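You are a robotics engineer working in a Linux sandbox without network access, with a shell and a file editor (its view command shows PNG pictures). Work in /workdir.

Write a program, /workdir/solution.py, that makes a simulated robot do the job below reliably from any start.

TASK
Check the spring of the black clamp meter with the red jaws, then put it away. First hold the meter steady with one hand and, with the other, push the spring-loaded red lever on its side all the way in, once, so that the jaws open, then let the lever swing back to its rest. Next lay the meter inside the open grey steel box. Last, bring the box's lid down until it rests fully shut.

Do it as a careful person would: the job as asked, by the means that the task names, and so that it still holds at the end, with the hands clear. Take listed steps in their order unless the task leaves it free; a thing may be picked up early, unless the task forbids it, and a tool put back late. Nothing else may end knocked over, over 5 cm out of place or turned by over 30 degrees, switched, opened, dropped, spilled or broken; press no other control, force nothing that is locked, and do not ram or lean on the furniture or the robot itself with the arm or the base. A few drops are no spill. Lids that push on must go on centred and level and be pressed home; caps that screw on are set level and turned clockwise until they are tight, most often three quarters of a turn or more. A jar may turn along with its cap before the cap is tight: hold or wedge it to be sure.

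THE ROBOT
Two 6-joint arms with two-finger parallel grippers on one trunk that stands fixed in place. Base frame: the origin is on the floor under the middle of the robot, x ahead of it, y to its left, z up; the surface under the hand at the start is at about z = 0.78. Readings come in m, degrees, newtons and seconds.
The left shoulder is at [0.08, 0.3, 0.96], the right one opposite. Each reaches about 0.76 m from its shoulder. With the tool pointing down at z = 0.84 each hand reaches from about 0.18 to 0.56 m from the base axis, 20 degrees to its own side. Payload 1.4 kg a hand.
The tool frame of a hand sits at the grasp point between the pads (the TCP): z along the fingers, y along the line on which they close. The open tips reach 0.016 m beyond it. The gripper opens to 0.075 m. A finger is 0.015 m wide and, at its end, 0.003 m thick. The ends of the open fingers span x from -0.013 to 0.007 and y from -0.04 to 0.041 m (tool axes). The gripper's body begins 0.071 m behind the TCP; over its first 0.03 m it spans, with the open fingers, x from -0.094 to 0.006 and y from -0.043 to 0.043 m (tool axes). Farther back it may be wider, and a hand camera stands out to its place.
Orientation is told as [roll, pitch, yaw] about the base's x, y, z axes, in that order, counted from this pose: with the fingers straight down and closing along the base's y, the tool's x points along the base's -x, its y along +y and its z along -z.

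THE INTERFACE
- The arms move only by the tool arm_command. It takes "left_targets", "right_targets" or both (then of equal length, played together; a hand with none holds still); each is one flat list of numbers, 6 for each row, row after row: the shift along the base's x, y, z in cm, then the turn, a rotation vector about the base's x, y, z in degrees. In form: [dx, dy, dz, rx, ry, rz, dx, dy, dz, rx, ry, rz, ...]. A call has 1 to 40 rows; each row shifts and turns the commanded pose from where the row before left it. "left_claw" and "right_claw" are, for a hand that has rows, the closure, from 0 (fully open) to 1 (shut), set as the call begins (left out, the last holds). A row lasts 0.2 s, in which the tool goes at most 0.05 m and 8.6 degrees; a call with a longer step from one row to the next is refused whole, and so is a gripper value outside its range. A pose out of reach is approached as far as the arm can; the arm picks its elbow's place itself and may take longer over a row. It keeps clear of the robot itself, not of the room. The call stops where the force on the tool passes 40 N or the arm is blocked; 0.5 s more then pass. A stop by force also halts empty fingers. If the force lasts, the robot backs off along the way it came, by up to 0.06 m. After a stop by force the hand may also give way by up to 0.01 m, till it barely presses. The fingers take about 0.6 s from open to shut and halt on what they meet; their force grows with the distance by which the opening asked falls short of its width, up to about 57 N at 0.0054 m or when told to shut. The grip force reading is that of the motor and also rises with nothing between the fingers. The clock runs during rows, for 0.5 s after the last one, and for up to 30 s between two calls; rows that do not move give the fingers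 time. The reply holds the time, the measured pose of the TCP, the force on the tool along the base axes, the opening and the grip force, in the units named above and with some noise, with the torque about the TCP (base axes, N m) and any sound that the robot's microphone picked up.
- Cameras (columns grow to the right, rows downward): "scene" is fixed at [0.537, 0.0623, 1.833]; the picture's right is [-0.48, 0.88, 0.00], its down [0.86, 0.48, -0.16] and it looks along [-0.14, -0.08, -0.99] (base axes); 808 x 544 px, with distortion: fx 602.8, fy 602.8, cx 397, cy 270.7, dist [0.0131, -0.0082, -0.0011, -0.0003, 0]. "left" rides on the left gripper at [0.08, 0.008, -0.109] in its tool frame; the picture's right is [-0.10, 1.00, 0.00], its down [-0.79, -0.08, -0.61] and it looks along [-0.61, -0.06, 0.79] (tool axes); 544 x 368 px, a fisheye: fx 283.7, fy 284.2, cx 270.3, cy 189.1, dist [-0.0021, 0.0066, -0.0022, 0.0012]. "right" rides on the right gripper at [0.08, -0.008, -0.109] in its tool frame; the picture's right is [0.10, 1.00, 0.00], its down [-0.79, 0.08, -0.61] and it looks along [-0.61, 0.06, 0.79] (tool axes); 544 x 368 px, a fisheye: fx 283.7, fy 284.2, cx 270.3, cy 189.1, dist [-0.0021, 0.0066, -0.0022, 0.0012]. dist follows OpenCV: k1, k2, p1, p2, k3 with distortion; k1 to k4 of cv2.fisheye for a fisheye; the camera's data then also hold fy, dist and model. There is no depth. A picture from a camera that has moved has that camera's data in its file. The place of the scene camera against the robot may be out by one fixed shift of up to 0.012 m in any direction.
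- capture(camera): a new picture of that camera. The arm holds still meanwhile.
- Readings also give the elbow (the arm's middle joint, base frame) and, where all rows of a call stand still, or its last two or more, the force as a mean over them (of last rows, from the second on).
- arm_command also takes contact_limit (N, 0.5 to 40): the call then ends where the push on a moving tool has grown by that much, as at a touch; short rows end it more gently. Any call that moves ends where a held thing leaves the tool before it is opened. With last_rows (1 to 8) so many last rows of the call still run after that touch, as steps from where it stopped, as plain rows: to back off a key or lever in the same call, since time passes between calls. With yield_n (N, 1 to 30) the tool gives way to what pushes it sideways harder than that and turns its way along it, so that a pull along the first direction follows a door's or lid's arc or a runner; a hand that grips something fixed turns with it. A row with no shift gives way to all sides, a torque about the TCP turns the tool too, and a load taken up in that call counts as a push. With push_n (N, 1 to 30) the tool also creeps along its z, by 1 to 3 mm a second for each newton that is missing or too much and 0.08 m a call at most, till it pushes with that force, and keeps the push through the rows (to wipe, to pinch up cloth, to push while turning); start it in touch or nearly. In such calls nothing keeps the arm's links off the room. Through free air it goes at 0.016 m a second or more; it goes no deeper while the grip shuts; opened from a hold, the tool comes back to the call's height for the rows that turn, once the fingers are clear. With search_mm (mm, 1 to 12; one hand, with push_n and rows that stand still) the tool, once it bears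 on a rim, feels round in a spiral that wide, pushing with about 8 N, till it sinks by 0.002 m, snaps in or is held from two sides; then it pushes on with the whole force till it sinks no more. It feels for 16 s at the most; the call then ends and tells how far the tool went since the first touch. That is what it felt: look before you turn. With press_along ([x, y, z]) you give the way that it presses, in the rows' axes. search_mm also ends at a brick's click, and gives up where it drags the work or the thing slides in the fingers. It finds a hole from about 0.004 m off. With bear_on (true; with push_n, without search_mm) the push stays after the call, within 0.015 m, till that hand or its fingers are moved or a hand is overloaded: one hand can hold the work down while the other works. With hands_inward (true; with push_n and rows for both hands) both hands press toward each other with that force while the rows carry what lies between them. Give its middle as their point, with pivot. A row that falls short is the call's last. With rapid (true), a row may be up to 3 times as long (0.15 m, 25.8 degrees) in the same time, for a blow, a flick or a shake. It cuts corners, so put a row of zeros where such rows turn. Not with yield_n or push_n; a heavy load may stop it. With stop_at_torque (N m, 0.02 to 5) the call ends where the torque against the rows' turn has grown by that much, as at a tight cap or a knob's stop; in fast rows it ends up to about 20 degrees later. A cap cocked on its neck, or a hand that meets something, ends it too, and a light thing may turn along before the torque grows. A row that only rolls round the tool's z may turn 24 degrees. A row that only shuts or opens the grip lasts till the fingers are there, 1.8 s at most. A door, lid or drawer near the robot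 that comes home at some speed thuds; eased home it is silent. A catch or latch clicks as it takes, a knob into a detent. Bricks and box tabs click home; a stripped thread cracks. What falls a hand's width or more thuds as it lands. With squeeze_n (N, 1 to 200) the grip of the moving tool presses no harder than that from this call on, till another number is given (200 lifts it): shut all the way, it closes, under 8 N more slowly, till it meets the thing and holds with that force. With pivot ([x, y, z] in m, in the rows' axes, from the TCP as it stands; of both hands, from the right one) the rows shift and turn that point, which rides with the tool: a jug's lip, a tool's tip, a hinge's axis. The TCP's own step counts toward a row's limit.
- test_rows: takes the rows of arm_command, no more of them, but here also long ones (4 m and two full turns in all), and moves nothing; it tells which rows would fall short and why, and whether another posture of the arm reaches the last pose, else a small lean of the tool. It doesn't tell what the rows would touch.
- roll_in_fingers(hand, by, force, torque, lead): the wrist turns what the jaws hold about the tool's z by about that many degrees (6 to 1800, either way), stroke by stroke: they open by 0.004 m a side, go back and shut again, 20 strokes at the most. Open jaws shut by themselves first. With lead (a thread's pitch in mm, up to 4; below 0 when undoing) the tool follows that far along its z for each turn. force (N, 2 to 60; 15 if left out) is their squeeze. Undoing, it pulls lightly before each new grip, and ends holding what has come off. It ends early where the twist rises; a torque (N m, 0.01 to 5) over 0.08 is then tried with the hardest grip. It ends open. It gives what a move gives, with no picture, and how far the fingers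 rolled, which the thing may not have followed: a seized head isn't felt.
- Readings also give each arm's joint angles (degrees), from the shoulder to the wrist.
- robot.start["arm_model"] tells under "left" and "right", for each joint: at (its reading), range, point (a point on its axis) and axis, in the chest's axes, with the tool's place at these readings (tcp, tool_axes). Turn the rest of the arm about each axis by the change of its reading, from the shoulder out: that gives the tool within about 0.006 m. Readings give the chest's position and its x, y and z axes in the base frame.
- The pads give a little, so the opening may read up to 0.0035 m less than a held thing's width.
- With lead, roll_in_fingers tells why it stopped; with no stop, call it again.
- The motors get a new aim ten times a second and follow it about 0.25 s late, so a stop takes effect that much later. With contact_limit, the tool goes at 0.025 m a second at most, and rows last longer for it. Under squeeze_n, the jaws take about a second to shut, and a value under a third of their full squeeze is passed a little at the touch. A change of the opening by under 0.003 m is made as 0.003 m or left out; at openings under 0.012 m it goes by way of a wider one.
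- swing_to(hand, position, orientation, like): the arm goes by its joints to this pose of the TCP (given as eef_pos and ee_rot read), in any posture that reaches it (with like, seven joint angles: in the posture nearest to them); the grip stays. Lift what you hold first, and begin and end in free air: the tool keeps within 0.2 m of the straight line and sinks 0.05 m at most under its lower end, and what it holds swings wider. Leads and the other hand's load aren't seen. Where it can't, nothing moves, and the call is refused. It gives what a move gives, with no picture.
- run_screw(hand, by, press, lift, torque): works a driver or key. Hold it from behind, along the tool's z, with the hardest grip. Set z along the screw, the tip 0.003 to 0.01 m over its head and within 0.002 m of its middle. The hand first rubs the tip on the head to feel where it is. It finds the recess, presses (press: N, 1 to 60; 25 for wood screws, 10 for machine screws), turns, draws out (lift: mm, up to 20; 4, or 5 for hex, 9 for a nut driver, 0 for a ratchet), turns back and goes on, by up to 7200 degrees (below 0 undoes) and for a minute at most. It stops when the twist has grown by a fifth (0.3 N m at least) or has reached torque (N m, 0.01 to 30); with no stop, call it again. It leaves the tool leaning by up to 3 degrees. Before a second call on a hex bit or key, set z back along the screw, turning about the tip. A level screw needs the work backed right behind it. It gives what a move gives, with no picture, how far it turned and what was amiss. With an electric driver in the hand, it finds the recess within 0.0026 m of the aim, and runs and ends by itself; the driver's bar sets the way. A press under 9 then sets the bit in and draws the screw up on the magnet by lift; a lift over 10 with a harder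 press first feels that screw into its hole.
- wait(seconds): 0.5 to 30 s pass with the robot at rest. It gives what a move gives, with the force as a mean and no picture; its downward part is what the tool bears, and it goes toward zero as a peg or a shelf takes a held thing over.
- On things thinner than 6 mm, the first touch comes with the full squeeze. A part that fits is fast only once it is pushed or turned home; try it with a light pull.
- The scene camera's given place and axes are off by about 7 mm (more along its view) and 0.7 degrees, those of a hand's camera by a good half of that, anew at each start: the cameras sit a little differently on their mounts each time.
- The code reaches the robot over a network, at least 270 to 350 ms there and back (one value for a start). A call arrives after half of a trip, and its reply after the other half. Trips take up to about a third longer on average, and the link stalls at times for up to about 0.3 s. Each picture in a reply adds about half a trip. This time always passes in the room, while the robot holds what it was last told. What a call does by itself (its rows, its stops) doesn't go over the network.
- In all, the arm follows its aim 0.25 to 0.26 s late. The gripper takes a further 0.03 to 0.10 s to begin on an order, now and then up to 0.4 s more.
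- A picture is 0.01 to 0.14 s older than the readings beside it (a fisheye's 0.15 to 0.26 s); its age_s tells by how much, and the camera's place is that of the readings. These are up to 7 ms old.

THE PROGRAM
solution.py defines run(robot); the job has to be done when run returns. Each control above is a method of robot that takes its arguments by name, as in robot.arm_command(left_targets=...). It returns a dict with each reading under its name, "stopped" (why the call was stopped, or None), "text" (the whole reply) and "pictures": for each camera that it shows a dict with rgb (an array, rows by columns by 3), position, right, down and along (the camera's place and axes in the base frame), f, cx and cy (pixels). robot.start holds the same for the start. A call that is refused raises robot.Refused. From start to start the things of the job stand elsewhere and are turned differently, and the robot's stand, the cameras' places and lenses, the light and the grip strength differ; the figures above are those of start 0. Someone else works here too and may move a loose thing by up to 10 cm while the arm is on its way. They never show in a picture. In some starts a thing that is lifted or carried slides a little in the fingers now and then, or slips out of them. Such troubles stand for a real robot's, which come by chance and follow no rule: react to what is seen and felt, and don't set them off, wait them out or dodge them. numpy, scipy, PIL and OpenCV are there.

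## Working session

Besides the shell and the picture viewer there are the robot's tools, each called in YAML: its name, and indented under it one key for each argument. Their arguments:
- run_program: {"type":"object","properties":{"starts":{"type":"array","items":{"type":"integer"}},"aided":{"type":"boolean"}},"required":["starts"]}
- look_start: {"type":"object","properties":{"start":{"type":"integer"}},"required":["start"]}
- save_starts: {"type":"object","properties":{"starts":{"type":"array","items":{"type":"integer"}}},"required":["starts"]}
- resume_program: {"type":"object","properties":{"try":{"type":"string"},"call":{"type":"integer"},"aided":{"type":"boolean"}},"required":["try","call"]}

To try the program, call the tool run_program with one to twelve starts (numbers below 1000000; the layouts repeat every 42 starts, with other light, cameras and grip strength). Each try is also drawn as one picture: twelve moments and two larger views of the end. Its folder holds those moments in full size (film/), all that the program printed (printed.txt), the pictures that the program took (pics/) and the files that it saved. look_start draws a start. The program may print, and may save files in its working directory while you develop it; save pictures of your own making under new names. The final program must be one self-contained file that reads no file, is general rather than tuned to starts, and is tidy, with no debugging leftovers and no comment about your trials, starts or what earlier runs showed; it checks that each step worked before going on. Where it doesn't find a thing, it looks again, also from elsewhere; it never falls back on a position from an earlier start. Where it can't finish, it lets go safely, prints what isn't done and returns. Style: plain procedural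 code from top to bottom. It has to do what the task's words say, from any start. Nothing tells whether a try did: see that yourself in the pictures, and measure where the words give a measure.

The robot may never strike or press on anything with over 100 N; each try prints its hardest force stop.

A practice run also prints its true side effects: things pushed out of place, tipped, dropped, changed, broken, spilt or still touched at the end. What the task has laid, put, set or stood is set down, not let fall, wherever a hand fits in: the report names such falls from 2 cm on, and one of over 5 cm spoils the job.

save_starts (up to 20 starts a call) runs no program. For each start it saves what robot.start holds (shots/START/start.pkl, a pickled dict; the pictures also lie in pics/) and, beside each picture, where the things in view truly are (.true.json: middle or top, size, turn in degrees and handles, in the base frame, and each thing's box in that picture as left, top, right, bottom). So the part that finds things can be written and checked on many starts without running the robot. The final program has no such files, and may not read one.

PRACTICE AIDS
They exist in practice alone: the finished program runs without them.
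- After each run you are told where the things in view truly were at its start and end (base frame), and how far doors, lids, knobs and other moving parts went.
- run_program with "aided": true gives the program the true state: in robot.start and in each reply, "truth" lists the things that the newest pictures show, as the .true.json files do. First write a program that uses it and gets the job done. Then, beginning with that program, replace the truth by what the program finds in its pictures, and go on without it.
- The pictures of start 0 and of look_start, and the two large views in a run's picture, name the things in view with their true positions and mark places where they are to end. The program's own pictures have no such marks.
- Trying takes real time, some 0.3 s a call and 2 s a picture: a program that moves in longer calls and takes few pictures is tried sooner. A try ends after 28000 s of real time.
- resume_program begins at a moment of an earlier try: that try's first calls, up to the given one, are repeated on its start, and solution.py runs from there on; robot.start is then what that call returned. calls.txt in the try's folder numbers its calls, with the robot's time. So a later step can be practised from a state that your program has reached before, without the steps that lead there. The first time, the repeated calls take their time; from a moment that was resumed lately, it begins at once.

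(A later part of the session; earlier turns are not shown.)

```bash
cd /workdir/dev/parts; cat 30_things.py 40_vision.py
```

```text
# ---------------------------------------------------------------- the things
# A model holds the edges that a camera can see, the blocks that hide them and the hinge of its moving part.
# A row of edges is: point, direction, the normals of the two faces that meet there, radius, colour, moves.

RED, BRIGHT, DARK, STEEL = range(4)
NONE = (0, 0, 0)


def edges_along(points, colour, radius=0.0, face=NONE, other_face=NONE, moves=False, step=0.003):
    rows = []
    for a, b in zip(np.array(points[:-1], float), np.array(points[1:], float)):
        n = max(1, round(np.linalg.norm(b - a) / step))
        rows += [np.r_[a + (b - a) * (k + 0.5) / n, unit(b - a), face, other_face, radius, colour, moves]
                 for k in range(n)]
    return np.array(rows)


def edges_of_body(low, high, radius):
    """The rounded edges round the top of a dark block and up its corners. Those at its foot are lost in shadow."""
    (x0, y0, z0), (x1, y1, z1) = np.add(low, radius), np.subtract(high, radius)
    corners, rows = np.array([(x0, y0, z1), (x1, y0, z1), (x1, y1, z1), (x0, y1, z1)]), []
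    for a, b in zip(corners, np.roll(corners, -1, 0)):
        along = unit(b - a)
        rows += [edges_along([a, b], DARK, radius, np.cross(along, UP), UP, step=0.004),
                 edges_along([(a[0], a[1], z0), a], DARK, radius, np.cross(along, UP), -along, step=0.004)]
    return np.vstack(rows)


def edges_of_rim(low, high, z, colour, moves=False, step=0.003, corner=0.0):
    corners = np.array([(low[0], low[1], z), (high[0], low[1], z), (high[0], high[1], z), (low[0], high[1], z)])
    rows = []
    for a, b in zip(corners, np.roll(corners, -1, 0)):
        along = unit(b - a)
        rows.append(edges_along([a + corner * along, b - corner * along], colour, face=np.cross(along, UP),
                                moves=moves, step=step))
    return np.vstack(rows)


def tube(points, radius, moves):
    end = np.array(points[-1])
    along = unit(end - points[-2])
    across = np.cross(along, UP) * radius * 0.7
    return np.vstack([edges_along(points, RED, radius, moves=moves),
                      edges_along([end - across, end + across], RED, face=along, moves=moves, step=0.002)])


# The meter's frame: origin in its middle, x toward the jaws, the lever on the side of -y.
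METER_BODY = (-0.0872, -0.0298, -0.015), (0.0283, 0.0298, 0.015)
METER_DIAL = (-0.0706, -0.0207, 0.0153), (-0.0292, 0.0207, 0.0153)
JAW = np.array([(0.029, 0.0212, 0), (0.0418, 0.0251, 0), (0.0558, 0.0268, 0), (0.0688, 0.0236, 0),
                (0.0773, 0.0168, 0), (0.083, 0.0055, 0)])
LEVER = np.array([(0.0172, -0.0322, 0), (0.0131, -0.0367, 0), (-0.0116, -0.044, 0)])
JAW_RADIUS, LEVER_RADIUS, LEVER_TRAVEL = 0.0057, 0.0042, 24.0
METER_Z = TABLE + 0.015
METER = {
    "edges": np.vstack([edges_of_body(*METER_BODY, 0.007), edges_of_rim(*METER_DIAL, 0.0153, BRIGHT),
                        tube(JAW, JAW_RADIUS, False), tube(JAW * [1, -1, 1], JAW_RADIUS, True),
                        tube(LEVER, LEVER_RADIUS, True)]),
    "blocks": [(*METER_BODY, False)],
    "hinge": ((0.0252, -0.0222, 0), (0, 0, -1)),
}

# The box's frame: origin under its middle, x along the hinge, y toward it. The lid is given shut.
# Its outer walls mirror the bench, so the rims are the edges to go by.
BOX_BASE = (-0.124, -0.083, 0), (0.124, 0.083, 0.053)
BOX_LID = (-0.124, -0.083, 0.054), (0.124, 0.083, 0.078)
LID_OPEN = 105.0


def box_edges():
    (x, y, rim), top = np.abs(BOX_LID[0]), BOX_LID[1][2]
    lid_sides = [edges_along([(side * x, -y, rim), (side * x, -y, top)], STEEL, face=(side, 0, 0), moves=True,
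                             step=0.006) for side in (-1, 1)]
    lid_sides += [edges_along([(side * x, 0.004 - y, rim), (side * x, y - 0.004, rim)], STEEL, face=(side, 0, 0),
                              moves=True, step=0.006) for side in (-1, 1)]
    lid_front = [edges_along([(0.005 - x, -y, z), (x - 0.005, -y, z)], STEEL, face=(0, -1, 0),
                             other_face=(0, 0, up), moves=True, step=0.006) for z, up in ((rim, -1), (top, 1))]
    return np.vstack([edges_of_rim(*BOX_BASE, BOX_BASE[1][2], STEEL, step=0.006, corner=0.005)] + lid_sides + lid_front)


BOX = {"edges": box_edges(), "blocks": [(*BOX_BASE, False), (*BOX_LID, True)], "hinge": ((0, 0.086, 0.054), (-1, 0, 0))}

# A finger's outer edge, inner edge and end as the hand's own camera sees them, counted from its pad.
FINGER_OUTER = np.array([(0.007, 0.0027, 0.0122), (0.007, 0.0046, 0), (0.007, 0.007, -0.013),
                         (0.007, 0.0137, -0.029), (0.007, 0.0204, -0.044)])
FINGER_INNER = np.array([(0.004, 0.0001, 0.015), (-0.007, 0.0003, 0.015), (-0.02, 0.0006, 0), (-0.04, 0.0012, -0.027)])
FINGER_END = np.array([(0.007, 0.0008, 0.0143), (0.007, 0.0023, 0.0143)])


def fingers_model(gap):
    edges = []
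    for side in (-1, 1):
        outer, inner, end = ((p + [0, gap / 2, 0]) * [1, side, 1] for p in (FINGER_OUTER, FINGER_INNER, FINGER_END))
        edges += [edges_along(outer, DARK, face=(0, side, 0)), edges_along(inner, DARK, face=(0, -side, 0)),
                  edges_along(end, DARK, face=UP, step=0.0003)]
    return {"edges": np.vstack(edges), "blocks": [], "hinge": (NONE, UP)}


def hinged(model, angle):
    """The pose of the model's moving part at this angle, in the model's frame."""
    point, axis = model["hinge"]
    return shift(*point) @ spin(*(np.multiply(angle, a) for a in axis)) @ inverse(shift(*point))


# ---------------------------------------------------------------- vision

FAR = 5.0


def make_view(picture, camera, robot_balls):
    """A picture with its camera's pose, its colour maps and, for each pixel, how far off the robot shows in it."""
    view = dict(picture, camera=camera)
    rgb = cv2.GaussianBlur(picture["rgb"].astype(np.float32), (0, 0), 0.7)
    light = rgb.mean(2)
    reach = np.full(light.shape, FAR, np.float32)
    balls = place_balls(inverse(camera), robot_balls)
    balls = balls[balls[:, 2] > 0.02, None]
    across, turn = unit(np.cross(balls[..., :3], (0.6, 0.8, 0))), np.linspace(0, 2 * np.pi, 13)[:-1, None]
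    rings = np.cos(turn) * across + np.sin(turn) * np.cross(unit(balls[..., :3]), across)
    rings, distances = project(view, balls[..., :3] + balls[..., 3:] * rings), np.linalg.norm(balls[:, 0, :3], axis=1)
    for k in np.argsort(-distances):
        cv2.fillConvexPoly(reach, np.round(rings[k]).astype(np.int32), float(distances[k]))
    reach[:2], reach[-2:], reach[:, :2], reach[:, -2:] = 0, 0, 0, 0
    r, g, b = np.moveaxis(np.log(cv2.GaussianBlur(rgb, (0, 0), 0.6) + 6), 2, 0)
    warm, hue = r - b, r + b - 2 * g
    wood = (reach == FAR) & (light > 60) & (light < 235) & (warm > 0.14) & (warm < 0.65) & (abs(hue + 0.14) < 0.16)
    level, warmth, tint = 130.0, 0.38, -0.13
    if wood.mean() > 0.02:
        level, warmth, tint = np.percentile(light[wood], 65), np.percentile(warm[wood], 60), np.median(hue[wood])
    off_steel = np.hypot(warm - warmth + 0.32, 0.5 * (hue - tint - 0.11))
    view["reach"], view["wood"] = reach, wood.astype(np.float32)
    view["maps"] = np.stack([np.clip((r - g - (warmth + tint) / 2 - 0.1) / 0.7, 0, 1),
                             np.clip(light / level, 0, 1.5),
                             np.clip(1.6 - 1.6 * light / level, 0, 1.6),
                             np.clip(1.15 - off_steel / 0.25, 0, 1)], -1).astype(np.float32)
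    return view


def project(view, points):
    """Pixels of points in the camera's frame."""
    k, (x, y, z) = view["dist"], np.moveaxis(points, -1, 0)
    if view["model"] == "fisheye":
        r = np.hypot(x, y) + 1e-12
        t = np.arctan2(r, z)
        t2 = np.minimum(t * t, 2.5)
        s = t * (1 + t2 * (k[0] + t2 * (k[1] + t2 * (k[2] + t2 * k[3])))) / r
        u, v = x * s, y * s
    else:
        x, y = x / np.maximum(z, 0.01), y / np.maximum(z, 0.01)
        r2 = np.minimum(x * x + y * y, 2.0)
        s = 1 + r2 * (k[0] + r2 * (k[1] + r2 * k[4]))
        u = x * s + 2 * k[2] * x * y + k[3] * (r2 + 2 * x * x)
        v = y * s + k[2] * (r2 + 2 * y * y) + 2 * k[3] * x * y
    return np.stack([u * view["f"] + view["cx"], v * view["fy"] + view["cy"]], -1)


def sample(image, pixels):
    return cv2.remap(image, pixels.astype(np.float32), None, cv2.INTER_LINEAR)


def shows(view, pixels, distance=FAR - 1):
    """Whether the pixels are in the picture and clear of the robot up to that distance."""
    return cv2.remap(view["reach"], pixels.astype(np.float32), None, cv2.INTER_NEAREST) > distance


def crosses(origin, rays, low, high):
    """Where rays from the origin enter a block, in lengths of each ray; infinite where they miss it."""
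    rays = np.where(abs(rays) < 1e-9, 1e-9, rays)
    a, b = (np.array(low) - origin) / rays, (np.array(high) - origin) / rays
    enter, leave = np.minimum(a, b).max(-1), np.maximum(a, b).min(-1)
    return np.where((enter < leave) & (leave > 0), enter, np.inf)


def outline(view, model, T, angle):
    """The model's visible edges: points in its frame, which move, colours, normals in the picture, free distance.

    A dark or grey edge does not show against the robot either.
    """
    edges = np.vstack([model["edges"]] * 2)
    sign = np.repeat([1, -1], len(model["edges"]))[:, None]
    moves, colour, seen = edges[:, 14] > 0, edges[:, 13].astype(int), inverse(view["camera"]) @ T
    eyes = inverse(seen)[:3, 3], inverse(seen @ hinged(model, angle))[:3, 3]
    outward = sign * unit(np.cross(edges[:, 3:6], edges[:, :3] - np.where(moves[:, None], eyes[1], eyes[0])))
    points = edges[:, :3] + edges[:, 12:13] * outward
    keep = (np.sum(outward * edges[:, 6:9], 1) >= 0) & (np.sum(outward * edges[:, 9:12], 1) >= 0)
    beside = posed(model, points + 0.0015 * outward, moves, angle)
    for low, high, block_moves in model["blocks"]:
        local = place(hinged(model, -angle * block_moves), beside) - eyes[block_moves]
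        entry = crosses(eyes[block_moves], local, np.add(low, 0.001), np.subtract(high, 0.001))
        keep &= np.where(colour == STEEL, np.isinf(entry) | (moves == block_moves), entry > 1)
    inside, ahead = (place(seen, posed(model, p, moves, angle)) for p in (points, points + 0.001 * edges[:, 3:6]))
    pixels = project(view, inside)
    normals = unit(project(view, ahead) - pixels)[:, ::-1] * [1, -1]
    normals *= np.sign(np.sum(normals * (project(view, place(seen, beside)) - pixels), 1))[:, None]
    distance = np.where(colour < DARK, np.linalg.norm(inside, axis=1), FAR - 1)
    keep &= (inside[:, 2] > 0.02) & shows(view, pixels[None], distance)[0]
    return points[keep], moves[keep], colour[keep], normals[keep], distance[keep]


def posed(model, points, moves, angle):
    return np.where(moves[:, None], place(hinged(model, angle), points), points)


def find_edges(view, pixels, normals, colour, distance, span):
    """How far along its normal each edge lies in the picture, and how clear it is (0 to 1)."""
    steps = np.arange(-span - 2, span + 2.1, 0.5)
    across = pixels[:, None] + steps[:, None] * normals[:, None]
    sideways = normals[:, None, ::-1] * [1, -1]
    values = sum(sample(view["maps"], across + k * sideways) for k in (-1.2, 0, 1.2)) / 3
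    values, free = values[np.arange(len(pixels)), :, colour], shows(view, across, distance[:, None])
    drop = (values[:, :-6] - values[:, 6:]) * (free[:, :-6] & free[:, 6:])
    steps, rows = steps[3:-3], np.arange(len(pixels))
    peak = (drop[:, 1:-1] >= drop[:, :-2]) & (drop[:, 1:-1] > drop[:, 2:])
    best = 1 + np.argmax(peak * drop[:, 1:-1] * np.exp(-0.5 * (steps[1:-1] / span) ** 2), 1)
    before, top, after = (drop[rows, best + k] for k in (-1, 0, 1))
    exact = np.clip((before - after) / np.minimum(2 * (before - 2 * top + after), -1e-6), -1, 1)
    return steps[best] + 0.5 * exact, np.clip((top - 0.08) / 0.22, 0, 1) * peak[rows, best - 1]


def moved(guess, x):
    """The guess's pose and hinge angle, changed by seven numbers that count in its spreads."""
    x = np.moveaxis(x * guess["spread"], -1, 0)
    change = guess["pivot"] @ shift(*x[:3]) @ spin(*x[3:6]) @ inverse(guess["pivot"])
    return change @ guess["pose"], guess["angle"] + x[6]


def fit(view, model, guess, x, spans):
    """Moves the model until its outline lies on the picture's edges, searching ever nearer to it."""
    def pixels_at(x):
        T, angle = moved(guess, x)
        return project(view, place(inverse(view["camera"]) @ T, posed(model, points, moves, angle)))

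    match, moves = np.zeros(0), np.zeros(0, bool)
    for span in spans:
        points, moves, colour, normals, distance = outline(view, model, *moved(guess, x))
        if len(points) < 12:
            match = np.zeros(len(points))
            break
        pixels = pixels_at(x)
        offset, clear = find_edges(view, pixels, normals, colour, distance, span)
        J = np.stack([np.sum((pixels_at(x + 0.01 * e) - pixels) * normals, 1) / 0.01 for e in np.eye(7)], 1)
        step, noise = np.zeros(7), 1.5 + span / 2
        for scale in (1, 0.6, 0.4, 0.3, 0.3):
            weight = clear / (1 + ((offset - J @ step) / (scale * span)) ** 2) ** 2 / noise ** 2
            step = np.linalg.solve(J.T @ (weight[:, None] * J) + np.eye(7), J.T @ (weight * offset) - x)
        x, match = x + step, clear * (abs(offset - J @ step) < 1.5)
    T, angle = moved(guess, x)
    return {"pose": T, "angle": angle, "points": len(match), "match": match.sum() / max(len(match), 1),
            "moving": match[moves].sum(), "score": match.sum() - 0.3 * len(match) - x @ x}


def locate(view, model, T, angle, spread, pivot=None, span=10):
    """The best fit of the model near the pose T and the hinge angle.

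    spread tells how far they may be out: x, y, z and three turns in the pivot's frame, and the hinge angle.
    """
    guess = {"pose": T, "angle": angle, "spread": np.array(spread), "pivot": T if pivot is None else pivot}
    trials = np.random.default_rng(0).normal(0, 1.2, (3000, 7)) * [1, 1, 1, 1, 1, 1, 0]
    trials[0] = 0
    points, moves, colour, normals, distance = outline(view, model, T, angle)
    best = []
    if len(points) >= 12:
        pixels = project(view, place(inverse(view["camera"]) @ moved(guess, trials)[0], posed(model, points, moves, angle)))
        maps, each = cv2.GaussianBlur(view["maps"], (0, 0), span / 3), np.arange(len(points))
        inside, outside = (sample(maps, pixels + k * span * normals)[:, each, colour] for k in (-0.5, 0.5))
        best = np.argsort(-np.sum(np.clip(inside - outside, -0.1, 0.4) * shows(view, pixels, distance), 1))[:3]
    spans = [s for s in (12, 8, 5, 3, 2, 2) if s <= span]
    return max((fit(view, model, guess, trials[k], spans) for k in [0, *best]), key=lambda found: found["score"])


def top_view(view, T, half, cell):
    """The colour maps laid on the x-y plane of T, and where that plane can be seen."""
    x, y = np.meshgrid(*(cell * np.arange(-round(h / cell), round(h / cell) + 1) for h in half))
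    points = place(inverse(view["camera"]) @ T, vector(x, y, 0))
    pixels = project(view, points)
    return sample(view["maps"], pixels), shows(view, pixels) & (points[..., 2] > 0.02), x, y


def bench_edge(view):
    """How far ahead of the robot the wooden top begins."""
    x, y = np.meshgrid(np.arange(0.18, 0.54, 0.004), np.arange(-0.6, 0.6, 0.004))
    pixels = project(view, place(inverse(view["camera"]), vector(x, y, TABLE)))
    seen = shows(view, pixels)
    share = np.sum(sample(view["wood"] * view["maps"][..., BRIGHT], pixels) * seen, 0) / np.maximum(seen.sum(0), 1)
    return x[0, 7 + np.argmax(np.convolve(share, np.repeat([1, -1], 7), "valid"))]


def best_matches(maps, patterns, x, y, T):
    """The poses on the plane of T at which the patterns, each given with its yaw, score highest; no two alike."""
    hits, poses = [], []
    for yaw, pattern in patterns:
        score = sum(cv2.filter2D(m.astype(np.float32), -1, p.astype(np.float32), borderType=cv2.BORDER_CONSTANT)
                    for m, p in zip(maps, pattern))
        for _ in range(2):
            at = np.unravel_index(np.argmax(score), score.shape)
            hits.append((score[at], x[at], y[at], yaw))
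            score[np.hypot(x - x[at], y - y[at]) < 0.06] = -np.inf
    for _, u, v, yaw in sorted(hits, reverse=True):
        found = T @ shift(u, v, 0) @ spin(0, 0, yaw)
        if len(poses) < 6 and not any(near(found, other, 0.04, 25) for other in poses):
            poses.append(found)
    return poses


def meter_pattern(yaw, cell):
    """What the meter looks like from above: weights for the red map and for the dark one."""
    x, y = np.meshgrid(*[cell * np.arange(-round(0.105 / cell), round(0.105 / cell) + 1)] * 2)
    p = place(spin(0, 0, -yaw), vector(x, y, 0))[..., :2]
    body, dial = (np.max(np.maximum(np.array(low[:2]) - p, p - high[:2]), -1) for low, high in (METER_BODY, METER_DIAL))
    rods = METER["edges"][METER["edges"][:, 13] == RED, :2]
    rod = np.linalg.norm(p[..., None, :] - rods, axis=-1).min(-1)
    around = (np.minimum(body, rod - 0.005) < 0.014) & (body > 0.004) & (rod > 0.009)
    red, black, white = (rod < 0.0055) & (body > 0), (body < 0) & (dial > 0.002), dial < -0.002
    return (1.5 * red / red.sum() - around / around.sum() - black / black.sum(),
            black / black.sum() - 0.5 * white / white.sum() - 0.5 * around / around.sum())


def search_meter(view, T, half, yaws):
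    """Looks for the meter on the plane of T, within half a window's width and length of it."""
    cell = 0.003
    maps, seen, x, y = top_view(view, T @ shift(0, 0, 0.008), np.add(half, 0.09), cell)
    dark = np.clip(2.5 * maps[..., DARK] - 1.9, 0, 1)
    patterns = ((yaw, meter_pattern(yaw, cell)) for yaw in yaws)
    return best_matches([maps[..., RED] * seen, (dark - 0.4) * seen], patterns, x, y, T)


def box_pattern(view, T, yaw, angle, cell):
    """The box's silhouette on the plane of T, as the camera would see it there, with a rim round it."""
    n = round(0.3 / cell)
    eye, shape = (inverse(T) @ view["camera"])[:3, 3], np.zeros((2 * n + 1, 2 * n + 1), np.uint8)
    for low, high, moves in BOX["blocks"]:
        at = shift(0, 0, TABLE - T[2, 3]) @ spin(0, 0, yaw) @ hinged(BOX, angle * moves)
        rays = place(at, vector(*grid(*zip(np.maximum(low, (-1, -1, 0.045)), high)))) - eye
        flat = eye[:2] - rays[:, :2] * eye[2] / rays[:, 2:]
        cv2.fillConvexPoly(shape, cv2.convexHull(np.round(flat / cell + n).astype(np.int32)), 1)
    rim = cv2.dilate(shape, np.ones((7, 7), np.uint8)) - shape
    return [(shape - 1.0 * rim) * cell ** 2 / 0.042]


def search_box(view, T, half, angle):
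    cell = 0.005
    T = levelled(T, TABLE + 0.05)
    maps, seen, x, y = top_view(view, T, np.add(half, 0.22), cell)
    steel = maps[..., STEEL] * np.clip(5 * maps[..., BRIGHT] - 1.25, 0, 1) * (maps[..., BRIGHT] < 1.45)
    dim = maps[..., STEEL] * (maps[..., BRIGHT] < 0.45)
    patterns = ((yaw, box_pattern(view, T, yaw, angle, cell)) for yaw in range(0, 360, 5))
    found = best_matches([np.maximum(2 * steel - 1, 0.8 * dim - 1) * seen], patterns, x, y, T)
    return [levelled(T, TABLE) for T in found]
```

```bash
cd /workdir/dev/parts; cat 50_clearance.py 60_meter_plans.py
```

```text
# ---------------------------------------------------------------- keeping clear
# What the program knows of the bench: the poses of the meter and the box, the lid's angle, the bench's near edge.

world = {"meter": None, "box": None, "lid": LID_OPEN, "edge": 0.33, "from_above": set()}

METER_BALLS = np.array([(x, y, 0, 0.015) for x in np.linspace(-0.0735, 0.0145, 5) for y in (-0.0155, 0.0155)]
                       + [(x, side * y, 0, 0.007) for x, y, _ in JAW[1:] for side in (-1, 1)]
                       + [(*point, LEVER_RADIUS) for point in LEVER[1:]])
LID_HANDLE = (-0.05, -0.008, 0.078), (0.05, 0.008, 0.099)


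def room_blocks():
    """Blocks (pose, low corner, high corner) for the robot's plate and the things along the back of the bench."""
    back = shift(world["edge"], 0, TABLE)
    return [(np.eye(4), (-0.2, -0.42, 0.5), (0.13, 0.42, 0.88)), (back, (0.325, -0.7, 0), (1, -0.1, 0.06)),
            (back, (0.36, 0.28, 0), (1, 0.8, 0.1)), (back, (0.43, -1, 0), (1, 1, 0.25))]


def wall_blocks():
    (x, y, z), inner = BOX_BASE[1], np.subtract(BOX_BASE[1], 0.004)
    return [(world["box"] @ spin(0, 0, turn), low, (x, y, z))
            for turn in (0, 180) for low in ((inner[0], -y, 0), (-x, inner[1], 0))]


def lid_blocks(angle):
    return [(world["box"] @ hinged(BOX, angle), *block) for block in (BOX_LID, LID_HANDLE)]


def box_blocks():
    return [(world["box"], *BOX_BASE)] + lid_blocks(world["lid"])


def meter_blocks():
    return [(world["meter"], *METER_BODY), (world["meter"], (-0.015, -0.048, -0.015), (0.087, 0.032, 0.006))]


def obstacles(with_meter):
    return (room_blocks() + (box_blocks() if world["box"] is not None else [])
            + (meter_blocks() if with_meter and world["meter"] is not None else []))


def clearance(balls, blocks):
    """The least distance from each set of balls to the blocks."""
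    balls = balls.astype(np.float32)
    least = np.full(balls.shape[:-1], 1, np.float32)
    for T, low, high in blocks:
        into = inverse(T @ shift(*np.add(low, high) / 2)).astype(np.float32)
        x, y, z = (abs(balls[..., :3] @ into[k, :3] + into[k, 3]) - np.float32(high[k] - low[k]) / 2 for k in range(3))
        outside = np.sqrt(np.maximum(x, 0) ** 2 + np.maximum(y, 0) ** 2 + np.maximum(z, 0) ** 2)
        least = np.minimum(least, outside + np.minimum(np.maximum(np.maximum(x, y), z), 0))
    return (least - balls[..., 3]).min(-1)


def between(a, b):
    """The least distance between two sets of balls."""
    a, b = a.astype(np.float32), b.astype(np.float32)
    squares = (np.sum(a[..., :3] ** 2, -1)[..., None] + np.sum(b[..., :3] ** 2, -1)[..., None, :]
               - 2 * a[..., :3] @ np.swapaxes(b[..., :3], -1, -2))
    return (np.sqrt(np.maximum(squares, 0)) - a[..., 3:] - b[..., None, :, 3]).min((-1, -2))


def lowest(balls):
    return (balls[..., 2] - balls[..., 3]).min(-1)


def want(value, least, enough):
    """A cost: none from enough on, growing to 1 at least, and infinite short of that."""
    short = (enough - value) / (enough - least)
    return np.where(short > 1, np.inf, np.maximum(short, 0) ** 2)


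def reach_cost(hand, T, tool_balls, blocks, least=0.005, enough=0.05):
    """How badly each pose of the tool suits the arm's joints and the room round it."""
    q = joints_for(hand, T)
    cost = want(np.minimum(joint_room(q + [0, 0, 4, 0, 0, 0]), q[..., 2] - JOINT_LOW[2] + 3), 3, 15)
    good = np.isfinite(cost)
    balls = body_balls(hand, q[good], tool_balls)
    gap = clearance(balls, blocks)
    cost[good] += (2 * want(gap, least, enough) + 4 * want(gap, least, least + 0.008)
                   + want(lowest(balls[..., -14 - len(CAMERA_BALLS):, :]) - TABLE, 0.012, 0.03))
    return cost


def way_out(hand, start, tool_balls, blocks, other_arm):
    """The end of the straight move from start that gains room fastest."""
    ways = unit(vector(*grid(*[np.linspace(-1, 1, 7)] * 2, (0, 0.5, 1, 2))))
    ways = np.vstack([ways * 0.05, ways * 0.1])
    poses = shift(*np.moveaxis(ways[:, None] * np.linspace(0.1, 1, 10)[:, None], -1, 0)) @ start
    q = joints_for(hand, poses)
    balls = body_balls(hand, q, tool_balls)
    gap = np.minimum(clearance(balls, blocks), between(balls[..., ::2, :], other_arm))
    cost = np.exp(-gap / 0.012) + np.exp((TABLE - lowest(balls)) / 0.02) + 0.02 * np.minimum(joint_room(q) - 2, 0) ** 2
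    return poses[cost.sum(1).argmin(), -1]


def route(hand, start, goal, tool_balls, blocks, other_arm, low):
    """Poses of the tool on a free way from start to goal, or None. With low it stays near the bench."""
    def cost_of(q):
        balls = body_balls(hand, q, tool_balls)
        gap = np.minimum(clearance(balls, blocks), lowest(balls) - TABLE + 0.012)
        gap = np.minimum(gap, between(balls[..., ::2, :], other_arm) - 0.005)
        least = np.minimum(0.012, gap[..., [0, -1]].min(-1, keepdims=True) - 0.003)
        steps = np.linalg.norm(np.diff(balls[..., [0, -4, -9], :3], axis=-3), axis=-1).mean(-1)
        steps += 0.001 * abs(np.diff(q[..., 5]))
        weight = 1 + 6 * want(gap, least, 0.055) + low * 25 * (lowest(balls) - TABLE)
        return np.sum((steps + 1e-6) * weight[..., 1:], -1)

    def joined(knots, n):
        s = np.linspace(0, 1, n, endpoint=False)[:, None]
        legs = [knots[..., k, None, :] * (1 - s) + knots[..., k + 1, None, :] * s for k in range(3)]
        return np.concatenate(legs + [knots[..., 3:, :]], -2)

    ends, chance = joints_for(hand, np.array([start, goal])), np.random.default_rng(0)
    for n, width in ((120, 0.08), (400, 0.16)):
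        along, turned = np.sort(chance.uniform(-0.15, 1.15, (2, n, 2)), -1).clip(0, 1)[..., None]
        detour = chance.normal(0, 1, (n, 2, 3)) * np.linspace(0, width, n)[:, None, None]
        detour[..., 2] = abs(detour[..., 2]) * (0.4 if low else 1.5)
        vias = arm_at(hand, ends[0] + turned * (ends[1] - ends[0]))[0]
        vias[..., :3, 3] = start[:3, 3] + along * (goal[:3, 3] - start[:3, 3]) + detour
        knots = np.insert(np.tile(ends, (n, 1, 1)), [1, 1], joints_for(hand, vias).clip(JOINT_LOW + 4, JOINT_HIGH - 4), 1)
        fine = joined(knots[np.argsort(cost_of(joined(knots, 8)))[:12]], 40)
        cost = cost_of(fine)
        if np.isfinite(cost.min()):
            poses = arm_at(hand, fine[cost.argmin()])[0]
            return list(poses)
    return None


# ---------------------------------------------------------------- planning the work on the meter
# Grips and pushes are poses of the tool in the meter's frame.

HELD_GAP = 0.06
HOVER, OVER_BOX = 0.06, 0.07


def grip_at(turn, pitch, front):
    """Fingers round the meter's body, their tips just off the bench, behind the lever by as much as front tells."""
    T = spin(0, 0, turn) @ DOWN @ spin(0, pitch, 0)
    balls = place_balls(T, finger_balls(OPEN))
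    balls[:, 2] -= lowest(balls)
    low = balls[balls[:, 2] < 0.022]
    return shift(front - (low[:, 0] + low[:, 3]).max(), 0, -0.0095 - lowest(place_balls(T, finger_balls(OPEN)))) @ T


def push_at(turn, lean, pitch):
    """Shut fingers that lean away from the meter and hold the end of the lever all the way in."""
    T = spin(lean, 0, 0) @ spin(0, pitch, 0) @ spin(0, 0, turn) @ DOWN
    balls = place_balls(T, finger_balls(0))
    rise = -0.0105 - lowest(balls)
    low = balls[balls[:, 2] + rise < 0.004]
    return shift(-0.002 - (low[:, 0] + low[:, 3]).max(), -0.032 - (low[:, 1] + low[:, 3]).max(), rise) @ T


GRIPS = [(grip_at(turn, pitch, front), (pitch / 40) ** 2 + cost)
         for turn, pitches, fronts in ((180, (-30, -15, 0, 15, 30), ((-0.032, 0), (-0.048, 0.3), (-0.064, 2))),
                                       (0, (-30, -15, 0, 15), ((-0.032, 0.3), (-0.048, 2))))
         for pitch in pitches for front, cost in fronts]
PUSHES = [(push_at(turn, lean, pitch), ((lean - 22) / 18) ** 2 + (pitch / 50) ** 2)
          for turn in (180, 0) for lean in (15, 25, 35, 45) for pitch in (-15, 0, 15, 30)]
PUSH_START, PUSH_HOVER = shift(0, -0.028, 0), shift(0, -0.055, 0.05)


def leaning(grip, roll):
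    """The grip with the hand leaning to one side; the meter will tip up a little as the fingers shut."""
    T = shift(*grip[:3, 3]) @ spin(roll, 0, 0) @ shift(*-grip[:3, 3]) @ grip
    return shift(0, 0, (lowest(place_balls(grip, finger_balls(OPEN))) - lowest(place_balls(T, finger_balls(OPEN))))
                 - 0.0002 * abs(roll)) @ T


def grip_costs(places, roll=0, up=HOVER, enough=0.05):
    """The cost of each grip (last index) with each hand (first index) on the meter at each of its places."""
    blocks = wall_blocks() + lid_blocks(world["lid"]) + room_blocks()
    T = places[:, None] @ np.array([leaning(grip, roll) for grip, _ in GRIPS])
    return np.array([np.maximum(*(reach_cost(hand, shift(0, 0, z) @ T, hand_balls(OPEN), blocks, enough=enough)
                                  for z in (0, up))) + [cost + (roll / 7) ** 2 for _, cost in GRIPS] for hand in SIDE])


def check_costs(places, grips):
    """For each place of the meter: the cost of the best way to hold it and push its lever there, and that way."""
    holds, pushes = (np.array([T for T, _ in ways]) for ways in (GRIPS, PUSHES))
    gaps = between(place_balls(holds, hand_balls(HELD_GAP))[:, None], place_balls(pushes, hand_balls(0)))
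    pair = 2 * want(gaps, 0.01, 0.03) + [cost for _, cost in PUSHES]
    usable, blocks = np.isfinite(pair).any(0), box_blocks() + room_blocks()
    total = np.full((len(places), 2) + pair.shape, np.inf)
    for k, holder in enumerate(SIDE):
        held = np.isfinite(grips[k]).any(1)
        push = np.maximum.reduce(list(reach_cost(OTHER[holder], places[held, None] @ stage @ pushes[usable], hand_balls(gap), blocks)
                            for stage, gap in ((np.eye(4), 0), (PUSH_START, 0), (PUSH_HOVER, OPEN))))
        total[np.ix_(held, [k], range(len(holds)), usable)] = (grips[k, held, :, None] + pair[:, usable] + push[:, None])[:, None]
    hands, hold, push = np.unravel_index(total.reshape(len(places), -1).argmin(1), total.shape[1:])
    cost = total[np.arange(len(places)), hands, hold, push]
    for k, holder in enumerate(SIDE):
        i = np.isfinite(cost) & (hands == k)
        arms = [body_balls(hand, joints_for(hand, places[i] @ T), hand_balls(gap))
                for hand, T, gap in ((holder, holds[hold[i]], HELD_GAP), (OTHER[holder], pushes[push[i]], 0))]
        cost[i] += want(np.minimum(between(arms[0][:, -14:], arms[1]), between(arms[0], arms[1][:, -14:])), 0.015, 0.05)
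    return cost, [(list(SIDE)[k], holds[g], pushes[p]) for k, g, p in zip(hands, hold, push)]


def bench_places():
    """Places for the meter on the free bench, and what speaks against each."""
    x, y, yaw = grid(world["edge"] + np.arange(0.04, 0.23, 0.02), np.arange(-0.3, 0.31, 0.025), range(0, 360, 15))
    places = shift(x, y, METER_Z) @ spin(0, 0, yaw)
    balls = place_balls(places, METER_BALLS)
    cost = (want(clearance(balls, box_blocks() + room_blocks()), 0.025, 0.06)
            + want(balls[:, :10, 0].min(1) - world["edge"], 0.02, 0.045))
    return places[np.isfinite(cost)], cost[np.isfinite(cost)]


def box_places():
    """Places for the meter in the box, and the cost of each grip with each hand there."""
    x, y, yaw, turn, roll = grid(np.arange(-0.03, 0.031, 0.015), np.arange(-0.03, 0.031, 0.015),
                                 np.arange(-30, 31, 10), (0, 180), (-16, -8, 0, 8, 16))
    places = (world["box"] @ shift(x, y, 0.019 + 0.022 * np.sin(np.radians(abs(roll))))
              @ spin(0, 0, yaw + turn) @ spin(roll, 0, 0))
    cost = 2 * want(clearance(place_balls(places, METER_BALLS), wall_blocks()), 0.008, 0.025) + (roll / 10) ** 2
    places, cost = places[np.isfinite(cost)], cost[np.isfinite(cost)]
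    return places, grip_costs(places, up=OVER_BOX, enough=0.03) + cost[:, None]


def carry_costs(grips, ends):
    """The cost from each place on, if the meter is carried away from it and set down at one of the ends."""
    return 1.5 + (grips + ends.min(1, keepdims=True)).min((0, 2))


def next_step(checked):
    """The next thing to do with the meter: ("check", holder, grip, push) or ("carry", hand, grip, place, boxed)."""
    places, wary = bench_places()
    places, wary = np.concatenate([world["meter"][None], places]), np.r_[0, wary]
    grips = grip_costs(places)
    inside, ends = box_places()
    onward = carry_costs(grips, ends)
    for _ in range(2):
        onward = np.minimum(onward, carry_costs(grips, grips + (wary + onward)[:, None]))
    if not checked:
        check, ways = check_costs(places, grips)
        onward = stay = 2 * check + np.minimum(onward, 20)
        for _ in range(2):
            onward = np.minimum(onward, carry_costs(grips, grips + (wary + onward)[:, None]))
        if np.isfinite(stay[0]) and stay[0] <= onward[0] + 1:
            return ("check", *ways[0], stay[0])
        inside, ends = inside[:0], ends[:, :0]
    way = 0.5 * np.linalg.norm(places[1:, :2, 3] - places[0, :2, 3], axis=1)
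    rolls = (0, -6, 6, -12, 12)
    takes = np.array([grip_costs(places[:1], roll) for roll in rolls])
    total = takes.min(0) + np.concatenate([ends, (grips + (wary + onward)[:, None])[:, 1:] + way[:, None]], 1)
    if np.isinf(total.min()):
        return None
    k, i, g = np.unravel_index(total.argmin(), total.shape)
    grip = GRIPS[g][0]
    return ("carry", list(SIDE)[k], leaning(grip, rolls[takes[:, k, 0, g].argmin()]), grip,
            np.concatenate([inside, places[1:]])[i], total.min())
```

```bash
cd /workdir/dev/parts; cat 65_lid_plans.py 70_robot.py
```

```text
# ---------------------------------------------------------------- planning the way of the lid
# The open fingers go round the lid's edge: one tips it forward, the other takes its weight and lets it down.

LID_ANGLES = (96, 88, 79, 70, 60, 50, 40, 30, 21, 12)
LID_ENTRY, LID_EXIT = 0.06, 0.05
# Places on the lid's lower edge, in the shut box's frame: z points into the lid and y up.
LID_EDGES = ([shift(x, -0.083, 0.054) @ spin(0, 0, 180) @ spin(90, 0, 0) for x in (-0.085, 0, 0.085)]
             + [shift(0.124 * side, y, 0.054) @ spin(0, 0, -90 * side) @ spin(90, 0, 0)
                for side in (-1, 1) for y in (-0.05, -0.02)])


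def lid_holds(edge, flip):
    """Poses of the tool, in the shut box's frame, in which the lid rests on one finger, and the cost of each.

    The second cost counts while the other finger has to push the lid.
    """
    dip, skew, twist, depth = grid(range(-24, 49, 12), range(-60, 61, 15), (-24, -12, 0, 12, 24), (0.028, 0.04, 0.054))
    T = edge @ spin(dip, 0, 0) @ spin(0, skew, 0) @ spin(0, 0, twist + 90 - 90 * flip) @ shift(0.003, flip * OPEN / 2, depth - TIP)
    fingers, lid = finger_balls(OPEN), [(np.eye(4), *block) for block in (BOX_LID, LID_HANDLE)]
    lower = fingers[:, 1] * flip < 0
    for _ in range(2):
        T = shift(0, 0, clearance(place_balls(T, fingers[lower]), lid)) @ T
    tips = place(T, [(0, -flip * OPEN / 2, TIP), (0, flip * OPEN / 2, TIP)])
    radius = np.linalg.norm((tips - BOX["hinge"][0])[..., 1:], axis=-1)
    overlap = np.minimum(BOX["hinge"][0][1] - BOX_LID[0][1] - radius, BOX_LID[1][0] - abs(tips[..., 0]))
    cost = (2 * want(overlap[:, 0], 0.013, 0.025) + 2 * want(clearance(place_balls(T, fingers[~lower]), lid), 0.006, 0.02)
            + 2 * want(clearance(place_balls(T, np.vstack([PALM_BALLS, CAMERA_BALLS])), lid), 0.012, 0.03)
            + (twist / 50) ** 2)
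    good = np.isfinite(cost)
    return T[good], cost[good], 2 * want(overlap[good, 1], 0.013, 0.028)


def lid_way(hand, edge, holds, cost, pushing):
    """The cost of the best way of this hand through these holds, its poses from entry to exit, and its last angle."""
    box, room = world["box"], room_blocks() + [(world["box"], *BOX_BASE)]
    total, stages, best = np.zeros(1), [], (np.inf, None, None)
    for angle in LID_ANGLES:
        lid = box @ hinged(BOX, angle)
        T, here = lid @ holds, cost + (pushing if 55 < angle < 90 else 0)
        if stages:
            cosine = (T[:, :3, :3].reshape(-1, 9) @ stages[-1][0][:, :3, :3].reshape(-1, 9).T - 1) / 2
            ways = total + np.where(cosine > np.cos(np.radians(21)), 8 * (1 - cosine), np.inf)
            before, here = ways.argmin(1), here + ways.min(1)
        else:
            before = np.zeros(len(T), int)
            here = here + 2 * np.max([reach_cost(hand, T @ shift(0, 0, -back), hand_balls(OPEN), lid_blocks(LID_OPEN), 0.009, 0.024)
                                      for back in (0, LID_ENTRY / 2, LID_ENTRY)], 0)
        go = np.flatnonzero(np.isfinite(here))
        here[go] += reach_cost(hand, T[go], hand_balls(OPEN), room, 0.005, 0.015)
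        go = np.flatnonzero(np.isfinite(here))
        behind = body_balls(hand, joints_for(hand, T[go]), CAMERA_BALLS)
        here[go] += want(clearance(behind, lid_blocks(angle) + lid_blocks(min(angle + 15, LID_OPEN))), 0.012, 0.04)
        go = np.flatnonzero(np.isfinite(here))
        if not len(go):
            break
        total = here[go]
        stages.append((T[go], before[go]))
        if angle < 55:
            exits = shift(*-LID_EXIT * (lid @ edge)[:3, 2]) @ T[go]
            ends = total + reach_cost(hand, exits, hand_balls(OPEN), room, 0.005, 0.015) + 0.8 * angle
            if ends.min() < best[0]:
                k = ends.argmin()
                way = [exits[k]]
                for poses, earlier in reversed(stages):
                    way, k = [poses[k]] + way, earlier[k]
                best = ends.min(), [way[0] @ shift(0, 0, -LID_ENTRY)] + way, angle
    return best


def plan_lid():
    """The hand that lets the lid down and the poses of its tool in the box's frame, or None."""
    plans = []
    for edge in LID_EDGES:
        for flip in (-1, 1):
            holds = lid_holds(edge, flip)
            plans += [(*lid_way(hand, edge, *holds), hand) for hand in SIDE]
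    cost, way, angle, hand = min(plans, key=lambda plan: plan[0])
    return None if way is None else (hand, inverse(world["box"]) @ np.array(way), cost, angle)


# ---------------------------------------------------------------- moving
# The true tool lies a little off its reading. Each hand keeps the height and the turn that its camera last showed,
# the meter's pose in its fingers (load) and how far its aim lies beyond what it presses on (strain).

link = {"robot": None, "reading": None, "scene_shift": np.eye(4)}
hands = {hand: {"rise": 0.0, "twist": np.zeros(3), "lead": np.zeros(6), "strain": np.zeros(3), "load": None,
                "mount": None, "mount_match": 0.0} for hand in SIDE}
# Friction keeps each joint at least this many degrees behind its aim, so the aim is set ahead by as much.
JOINT_LAG = np.array([0.15, 0.55, 0.35, 0.22, 0.22, 0.15])
PARK = np.array([-55.0, 0, 112, 48, 90, 0])


class Setback(Exception):
    """A step did not work; the hands let go and the job is taken up again from what is seen."""


def reading(hand, name):
    return link["reading"][f"{hand}_{name}"]


def read_tool(hand):
    turn = Rotation.from_euler("xyz", reading(hand, "ee_rot"), degrees=True).as_matrix()
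    return pose(turn, reading(hand, "eef_pos")) @ DOWN


def tool(hand):
    return shift(0, 0, hands[hand]["rise"]) @ read_tool(hand) @ spin(*hands[hand]["twist"])


def as_read(hand, T):
    """The reading at which the tool is truly at T. The turn is made good only as far as the joints allow."""
    options = shift(0, 0, -hands[hand]["rise"]) @ T @ spin(*np.outer(-hands[hand]["twist"], np.linspace(1, 0, 5)))
    room = joint_room(joints_for(hand, options) + [0, 0, 4, 0, 0, 0])
    return options[np.argmax(np.minimum(room, 0))]


def arm_now(hand):
    return body_balls(hand, np.delete(reading(hand, "joint angles"), 2), hand_balls(reading(hand, "finger_gap")))


def command(hand, rows, **options):
    link["reading"] = link["robot"].arm_command(**{f"{hand}_targets": [float(v) for v in np.ravel(rows)]}, **options)
    if link["reading"]["stopped"]:
        hands[hand].update(lead=np.zeros(6), strain=np.zeros(3))
    return link["reading"]["stopped"]


def follow(hand, poses, step=0.03, **options):
    """Moves the tool through the poses, easing in and out. Gives the reason if the robot stopped on the way."""
    way = [read_tool(hand)]
    for T in poses:
        way += list(line(way[-1], as_read(hand, T), 0.01, 3))
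    effort = np.cumsum([0] + [max(np.divide(apart(A, B), (step, 5.5))) + 1e-9 for A, B in zip(way, way[1:])])
    pace = np.array([1 / 3])
    while pace.sum() < effort[-1]:
        k = np.arange(len(pace) + 1) + 1
        pace = np.minimum(np.minimum(k, k[::-1]) / 3, 1)
    marks = np.cumsum(np.r_[0, pace]) * effort[-1] / pace.sum()
    q = np.stack([np.interp(marks, effort, joint) for joint in joints_for(hand, np.array(way)).T], 1)
    lead = [hands[hand]["lead"]]
    for change in np.diff(q, axis=0):
        lead.append(np.clip(lead[-1] + 3 * change, -JOINT_LAG, JOINT_LAG))
    hands[hand]["lead"], way = lead[-1], arm_at(hand, q + lead)[0]
    rows = np.c_[100 * np.diff(way[:, :3, 3], axis=0), spin_of(way[1:] @ inverse(way[:-1]))]
    for first in range(0, len(rows), 40):
        stopped = command(hand, rows[first:first + 40], **options)
        if stopped:
            return stopped
    return None


def glide(hand, poses, step, **options):
    stopped = follow(hand, poses, step, **options)
    if stopped:
        raise Setback(f"the {hand} hand was stopped ({stopped})")


def move(hand, T, within=0.003):
    """Moves the tool straight to T and takes up the lag of the soft joints."""
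    for _ in range(3):
        if not near(read_tool(hand), as_read(hand, T), within, 500 * within):
            glide(hand, [T], 0.012)


def strain(hand, by):
    """Shifts the hand's aim, so that the soft arm presses on what it touches. Gives the force that it then feels."""
    n = int(np.clip(np.linalg.norm(by) / 0.0025, 1, 30))
    hands[hand]["strain"] = hands[hand]["strain"] + by
    stopped = command(hand, [np.r_[100 * by / n, 0, 0, 0]] * n + [np.zeros(6)] * 2)
    if stopped:
        raise Setback(f"the {hand} hand was stopped ({stopped})")
    return np.array(reading(hand, "mean force"))


def ease(hand):
    if hands[hand]["strain"].any():
        strain(hand, -hands[hand]["strain"])


def moving_balls(hand):
    balls, load = hand_balls(reading(hand, "finger_gap")), hands[hand]["load"]
    return balls if load is None else np.vstack([balls, place_balls(load, METER_BALLS)])


def travel(hand, T, within=0.004):
    """Moves the tool to T round all that is in the way."""
    empty = hands[hand]["load"] is None
    way = route(hand, tool(hand), T, moving_balls(hand), obstacles(empty), arm_now(OTHER[hand])[::2], not empty)
    if way is None:
        raise Setback(f"the {hand} hand has no free way")
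    glide(hand, way, 0.03 if empty else 0.022)
    move(hand, T, within)


def set_fingers(hand, closure):
    if abs(reading(hand, "finger_gap") - OPEN * (1 - closure)) > 0.002:
        command(hand, np.zeros(6), **{f"{hand}_claw": closure})


def park(hand):
    """Takes the empty hand away from the things and out of the scene camera's way."""
    T = arm_at(hand, PARK)[0]
    if not near(tool(hand), T, 0.06, 20):
        if min(clearance(arm_now(hand), obstacles(True)), lowest(arm_now(hand)) - TABLE - 0.02) < 0.035:
            follow(hand, [way_out(hand, tool(hand), moving_balls(hand), obstacles(True), arm_now(OTHER[hand])[::2])], 0.015)
        travel(hand, T, within=0.04)
    set_fingers(hand, 0)


# ---------------------------------------------------------------- looking

MODELS = {"meter": METER, "box": BOX}


def given_camera(picture):
    axes = np.array([picture["right"], picture["down"], picture["along"]]).T
    return pose(Rotation.from_matrix(axes).as_matrix(), picture["position"])


def find_mount(hand, picture):
    """Works out from the outline of the open fingers where the hand's camera truly sits."""
    if hands[hand]["mount_match"] < 0.9 and reading(hand, "finger_gap") > 0.07:
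        view = make_view(picture, given_camera(picture), np.zeros((0, 4)))
        found = locate(view, fingers_model(reading(hand, "finger_gap")), read_tool(hand), 0,
                       (0.003, 0.003, 0.006, 0.2, 0.2, 0.2, 0.1), view["camera"], span=8)
        if found["match"] >= hands[hand]["mount_match"]:
            hands[hand].update(mount=inverse(found["pose"]) @ view["camera"], mount_match=found["match"])


def look(camera, past_load=False):
    """A new view from that camera. With past_load, the meter in its fingers counts as part of the robot."""
    picture = link["robot"].capture(camera=camera)["pictures"][camera]
    balls = [arm_now(hand) + [0, 0, 0, 0.012] for hand in SIDE if hand != camera]
    if camera == "scene":
        return make_view(picture, link["scene_shift"] @ given_camera(picture), np.vstack(balls))
    find_mount(camera, picture)
    own = [finger_balls(reading(camera, "finger_gap")), PALM_BALLS]
    if past_load and hands[camera]["load"] is not None:
        own.append(place_balls(hands[camera]["load"], METER_BALLS + [0, 0, 0, 0.004]))
    balls.append(place_balls(tool(camera), np.vstack(own) + [0, 0, 0, 0.002]))
    return make_view(picture, tool(camera) @ hands[camera]["mount"], np.vstack(balls))


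def best_of(fits):
    return max(fits, key=lambda found: found["score"])


def in_box(T):
    return bool(np.all(abs((inverse(world["box"]) @ T)[:2, 3]) < BOX_BASE[1][:2]))


def resting(name, T):
    """The pose put level at the height at which the thing rests there."""
    if name == "box":
        return levelled(T, TABLE)
    return levelled(T, METER_Z + 0.004 * (world["box"] is not None and in_box(T)))


def survey(names, camera="scene"):
    """Looks over the bench. Gives the names of the things that were not seen; they stay where they were last seen."""
    view, missing = look(camera), []
    if camera == "scene":
        world["edge"] = bench_edge(view)
    for name in names:
        def fit_at(T):
            return locate(view, MODELS[name], resting(name, T), world["lid"] * (name == "box"),
                          (0.01, 0.01, 0.004, 1, 1, 5, 0.1), span=8)

        fits = [] if world[name] is None else [fit_at(world[name])]
        if not fits or fits[0]["match"] < 0.7:
            middle, half = shift(0.48, 0, METER_Z), (0.24, 0.46)
            fits += map(fit_at, search_box(view, middle, half, world["lid"]) if name == "box"
                        else search_meter(view, middle, half, range(0, 360, 8)))
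        found = best_of(fits)
        if found["match"] > 0.55 and found["points"] > 80:
            world[name] = resting(name, found["pose"])
            world["from_above"].add(name)
        else:
            missing.append(name)
    return missing


def adopt(hand, name, T):
    """Takes over what the hand's camera saw of a resting thing: where it is, and how the hand lies off its reading."""
    old, new = world[name], resting(name, T)
    same = near(old, new, 0.045, 9)
    level = levelled(old if same else new, old[2, 3])
    true_tool = level @ inverse(T) @ tool(hand)
    world[name] = shift(*(tool(hand) - true_tool)[:2, 3], 0) @ level
    hands[hand].update(rise=(true_tool - read_tool(hand))[2, 3], twist=spin_of(inverse(read_tool(hand)) @ true_tool))
    if name in world["from_above"]:
        world["from_above"].remove(name)
        if same:
            change = shift(*(world[name] - old)[:2, 3], 0)
            link["scene_shift"] = change @ link["scene_shift"]
            world.update({other: change @ world[other] for other in world["from_above"]})
    return same


def spot(hand, name, may_have_moved=True):
    """Looks at a resting thing with the hand's camera, to learn exactly where it lies from that hand."""
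    view = look(hand, past_load=True)

    def fit_at(T):
        return locate(view, MODELS[name], T, world["lid"] * (name == "box"), (0.008, 0.008, 0.006, 3, 3, 4, 0.1),
                      shift(*tool(hand)[:3, 3]), span=12)

    found = fit_at(world[name])
    if found["match"] < 0.7 and may_have_moved:
        found = best_of([found, *map(fit_at, search_meter(view, world[name], (0.13, 0.13), range(0, 360, 8)))])
    if found["match"] < 0.5 or found["points"] < 40:
        raise Setback(f"the {hand} hand does not see the {name}")
    if not adopt(hand, name, found["pose"]):
        raise Setback(f"the {name} is not where it was")


def gripping(hand):
    return abs(reading(hand, "finger_gap") - HELD_GAP) < 0.006 and reading(hand, "grasp_force") > 8


def check_load(hand):
    """Measures how the meter lies in the fingers."""
    if not gripping(hand):
        raise Setback("the meter is not between the fingers")
    found = locate(look(hand), METER, tool(hand) @ hands[hand]["load"], 0, (0.008, 0.002, 0.006, 1.5, 8, 1.5, 0.1),
                   tool(hand), span=12)
    if found["match"] > 0.5:
        hands[hand]["load"] = inverse(tool(hand)) @ found["pose"]


def lever_angle(holder):
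    """How far the lever and the jaw on it stand from their rest, by the hand's camera that shows them better."""
    fits = []
    for hand, T in ((holder, tool(holder) @ hands[holder]["load"]), (OTHER[holder], world["meter"])):
        view = look(hand)
        fits.append(best_of(locate(view, METER, T, angle, (0.004, 0.004, 0.003, 1.5, 1.5, 2, 5),
                                   shift(*tool(hand)[:3, 3]), span=8) for angle in (0, 12, 24)))
    found = max(fits, key=lambda found: found["moving"] * found["match"])
    return found["angle"] if found["moving"] > 8 and found["match"] > 0.45 else np.nan
```

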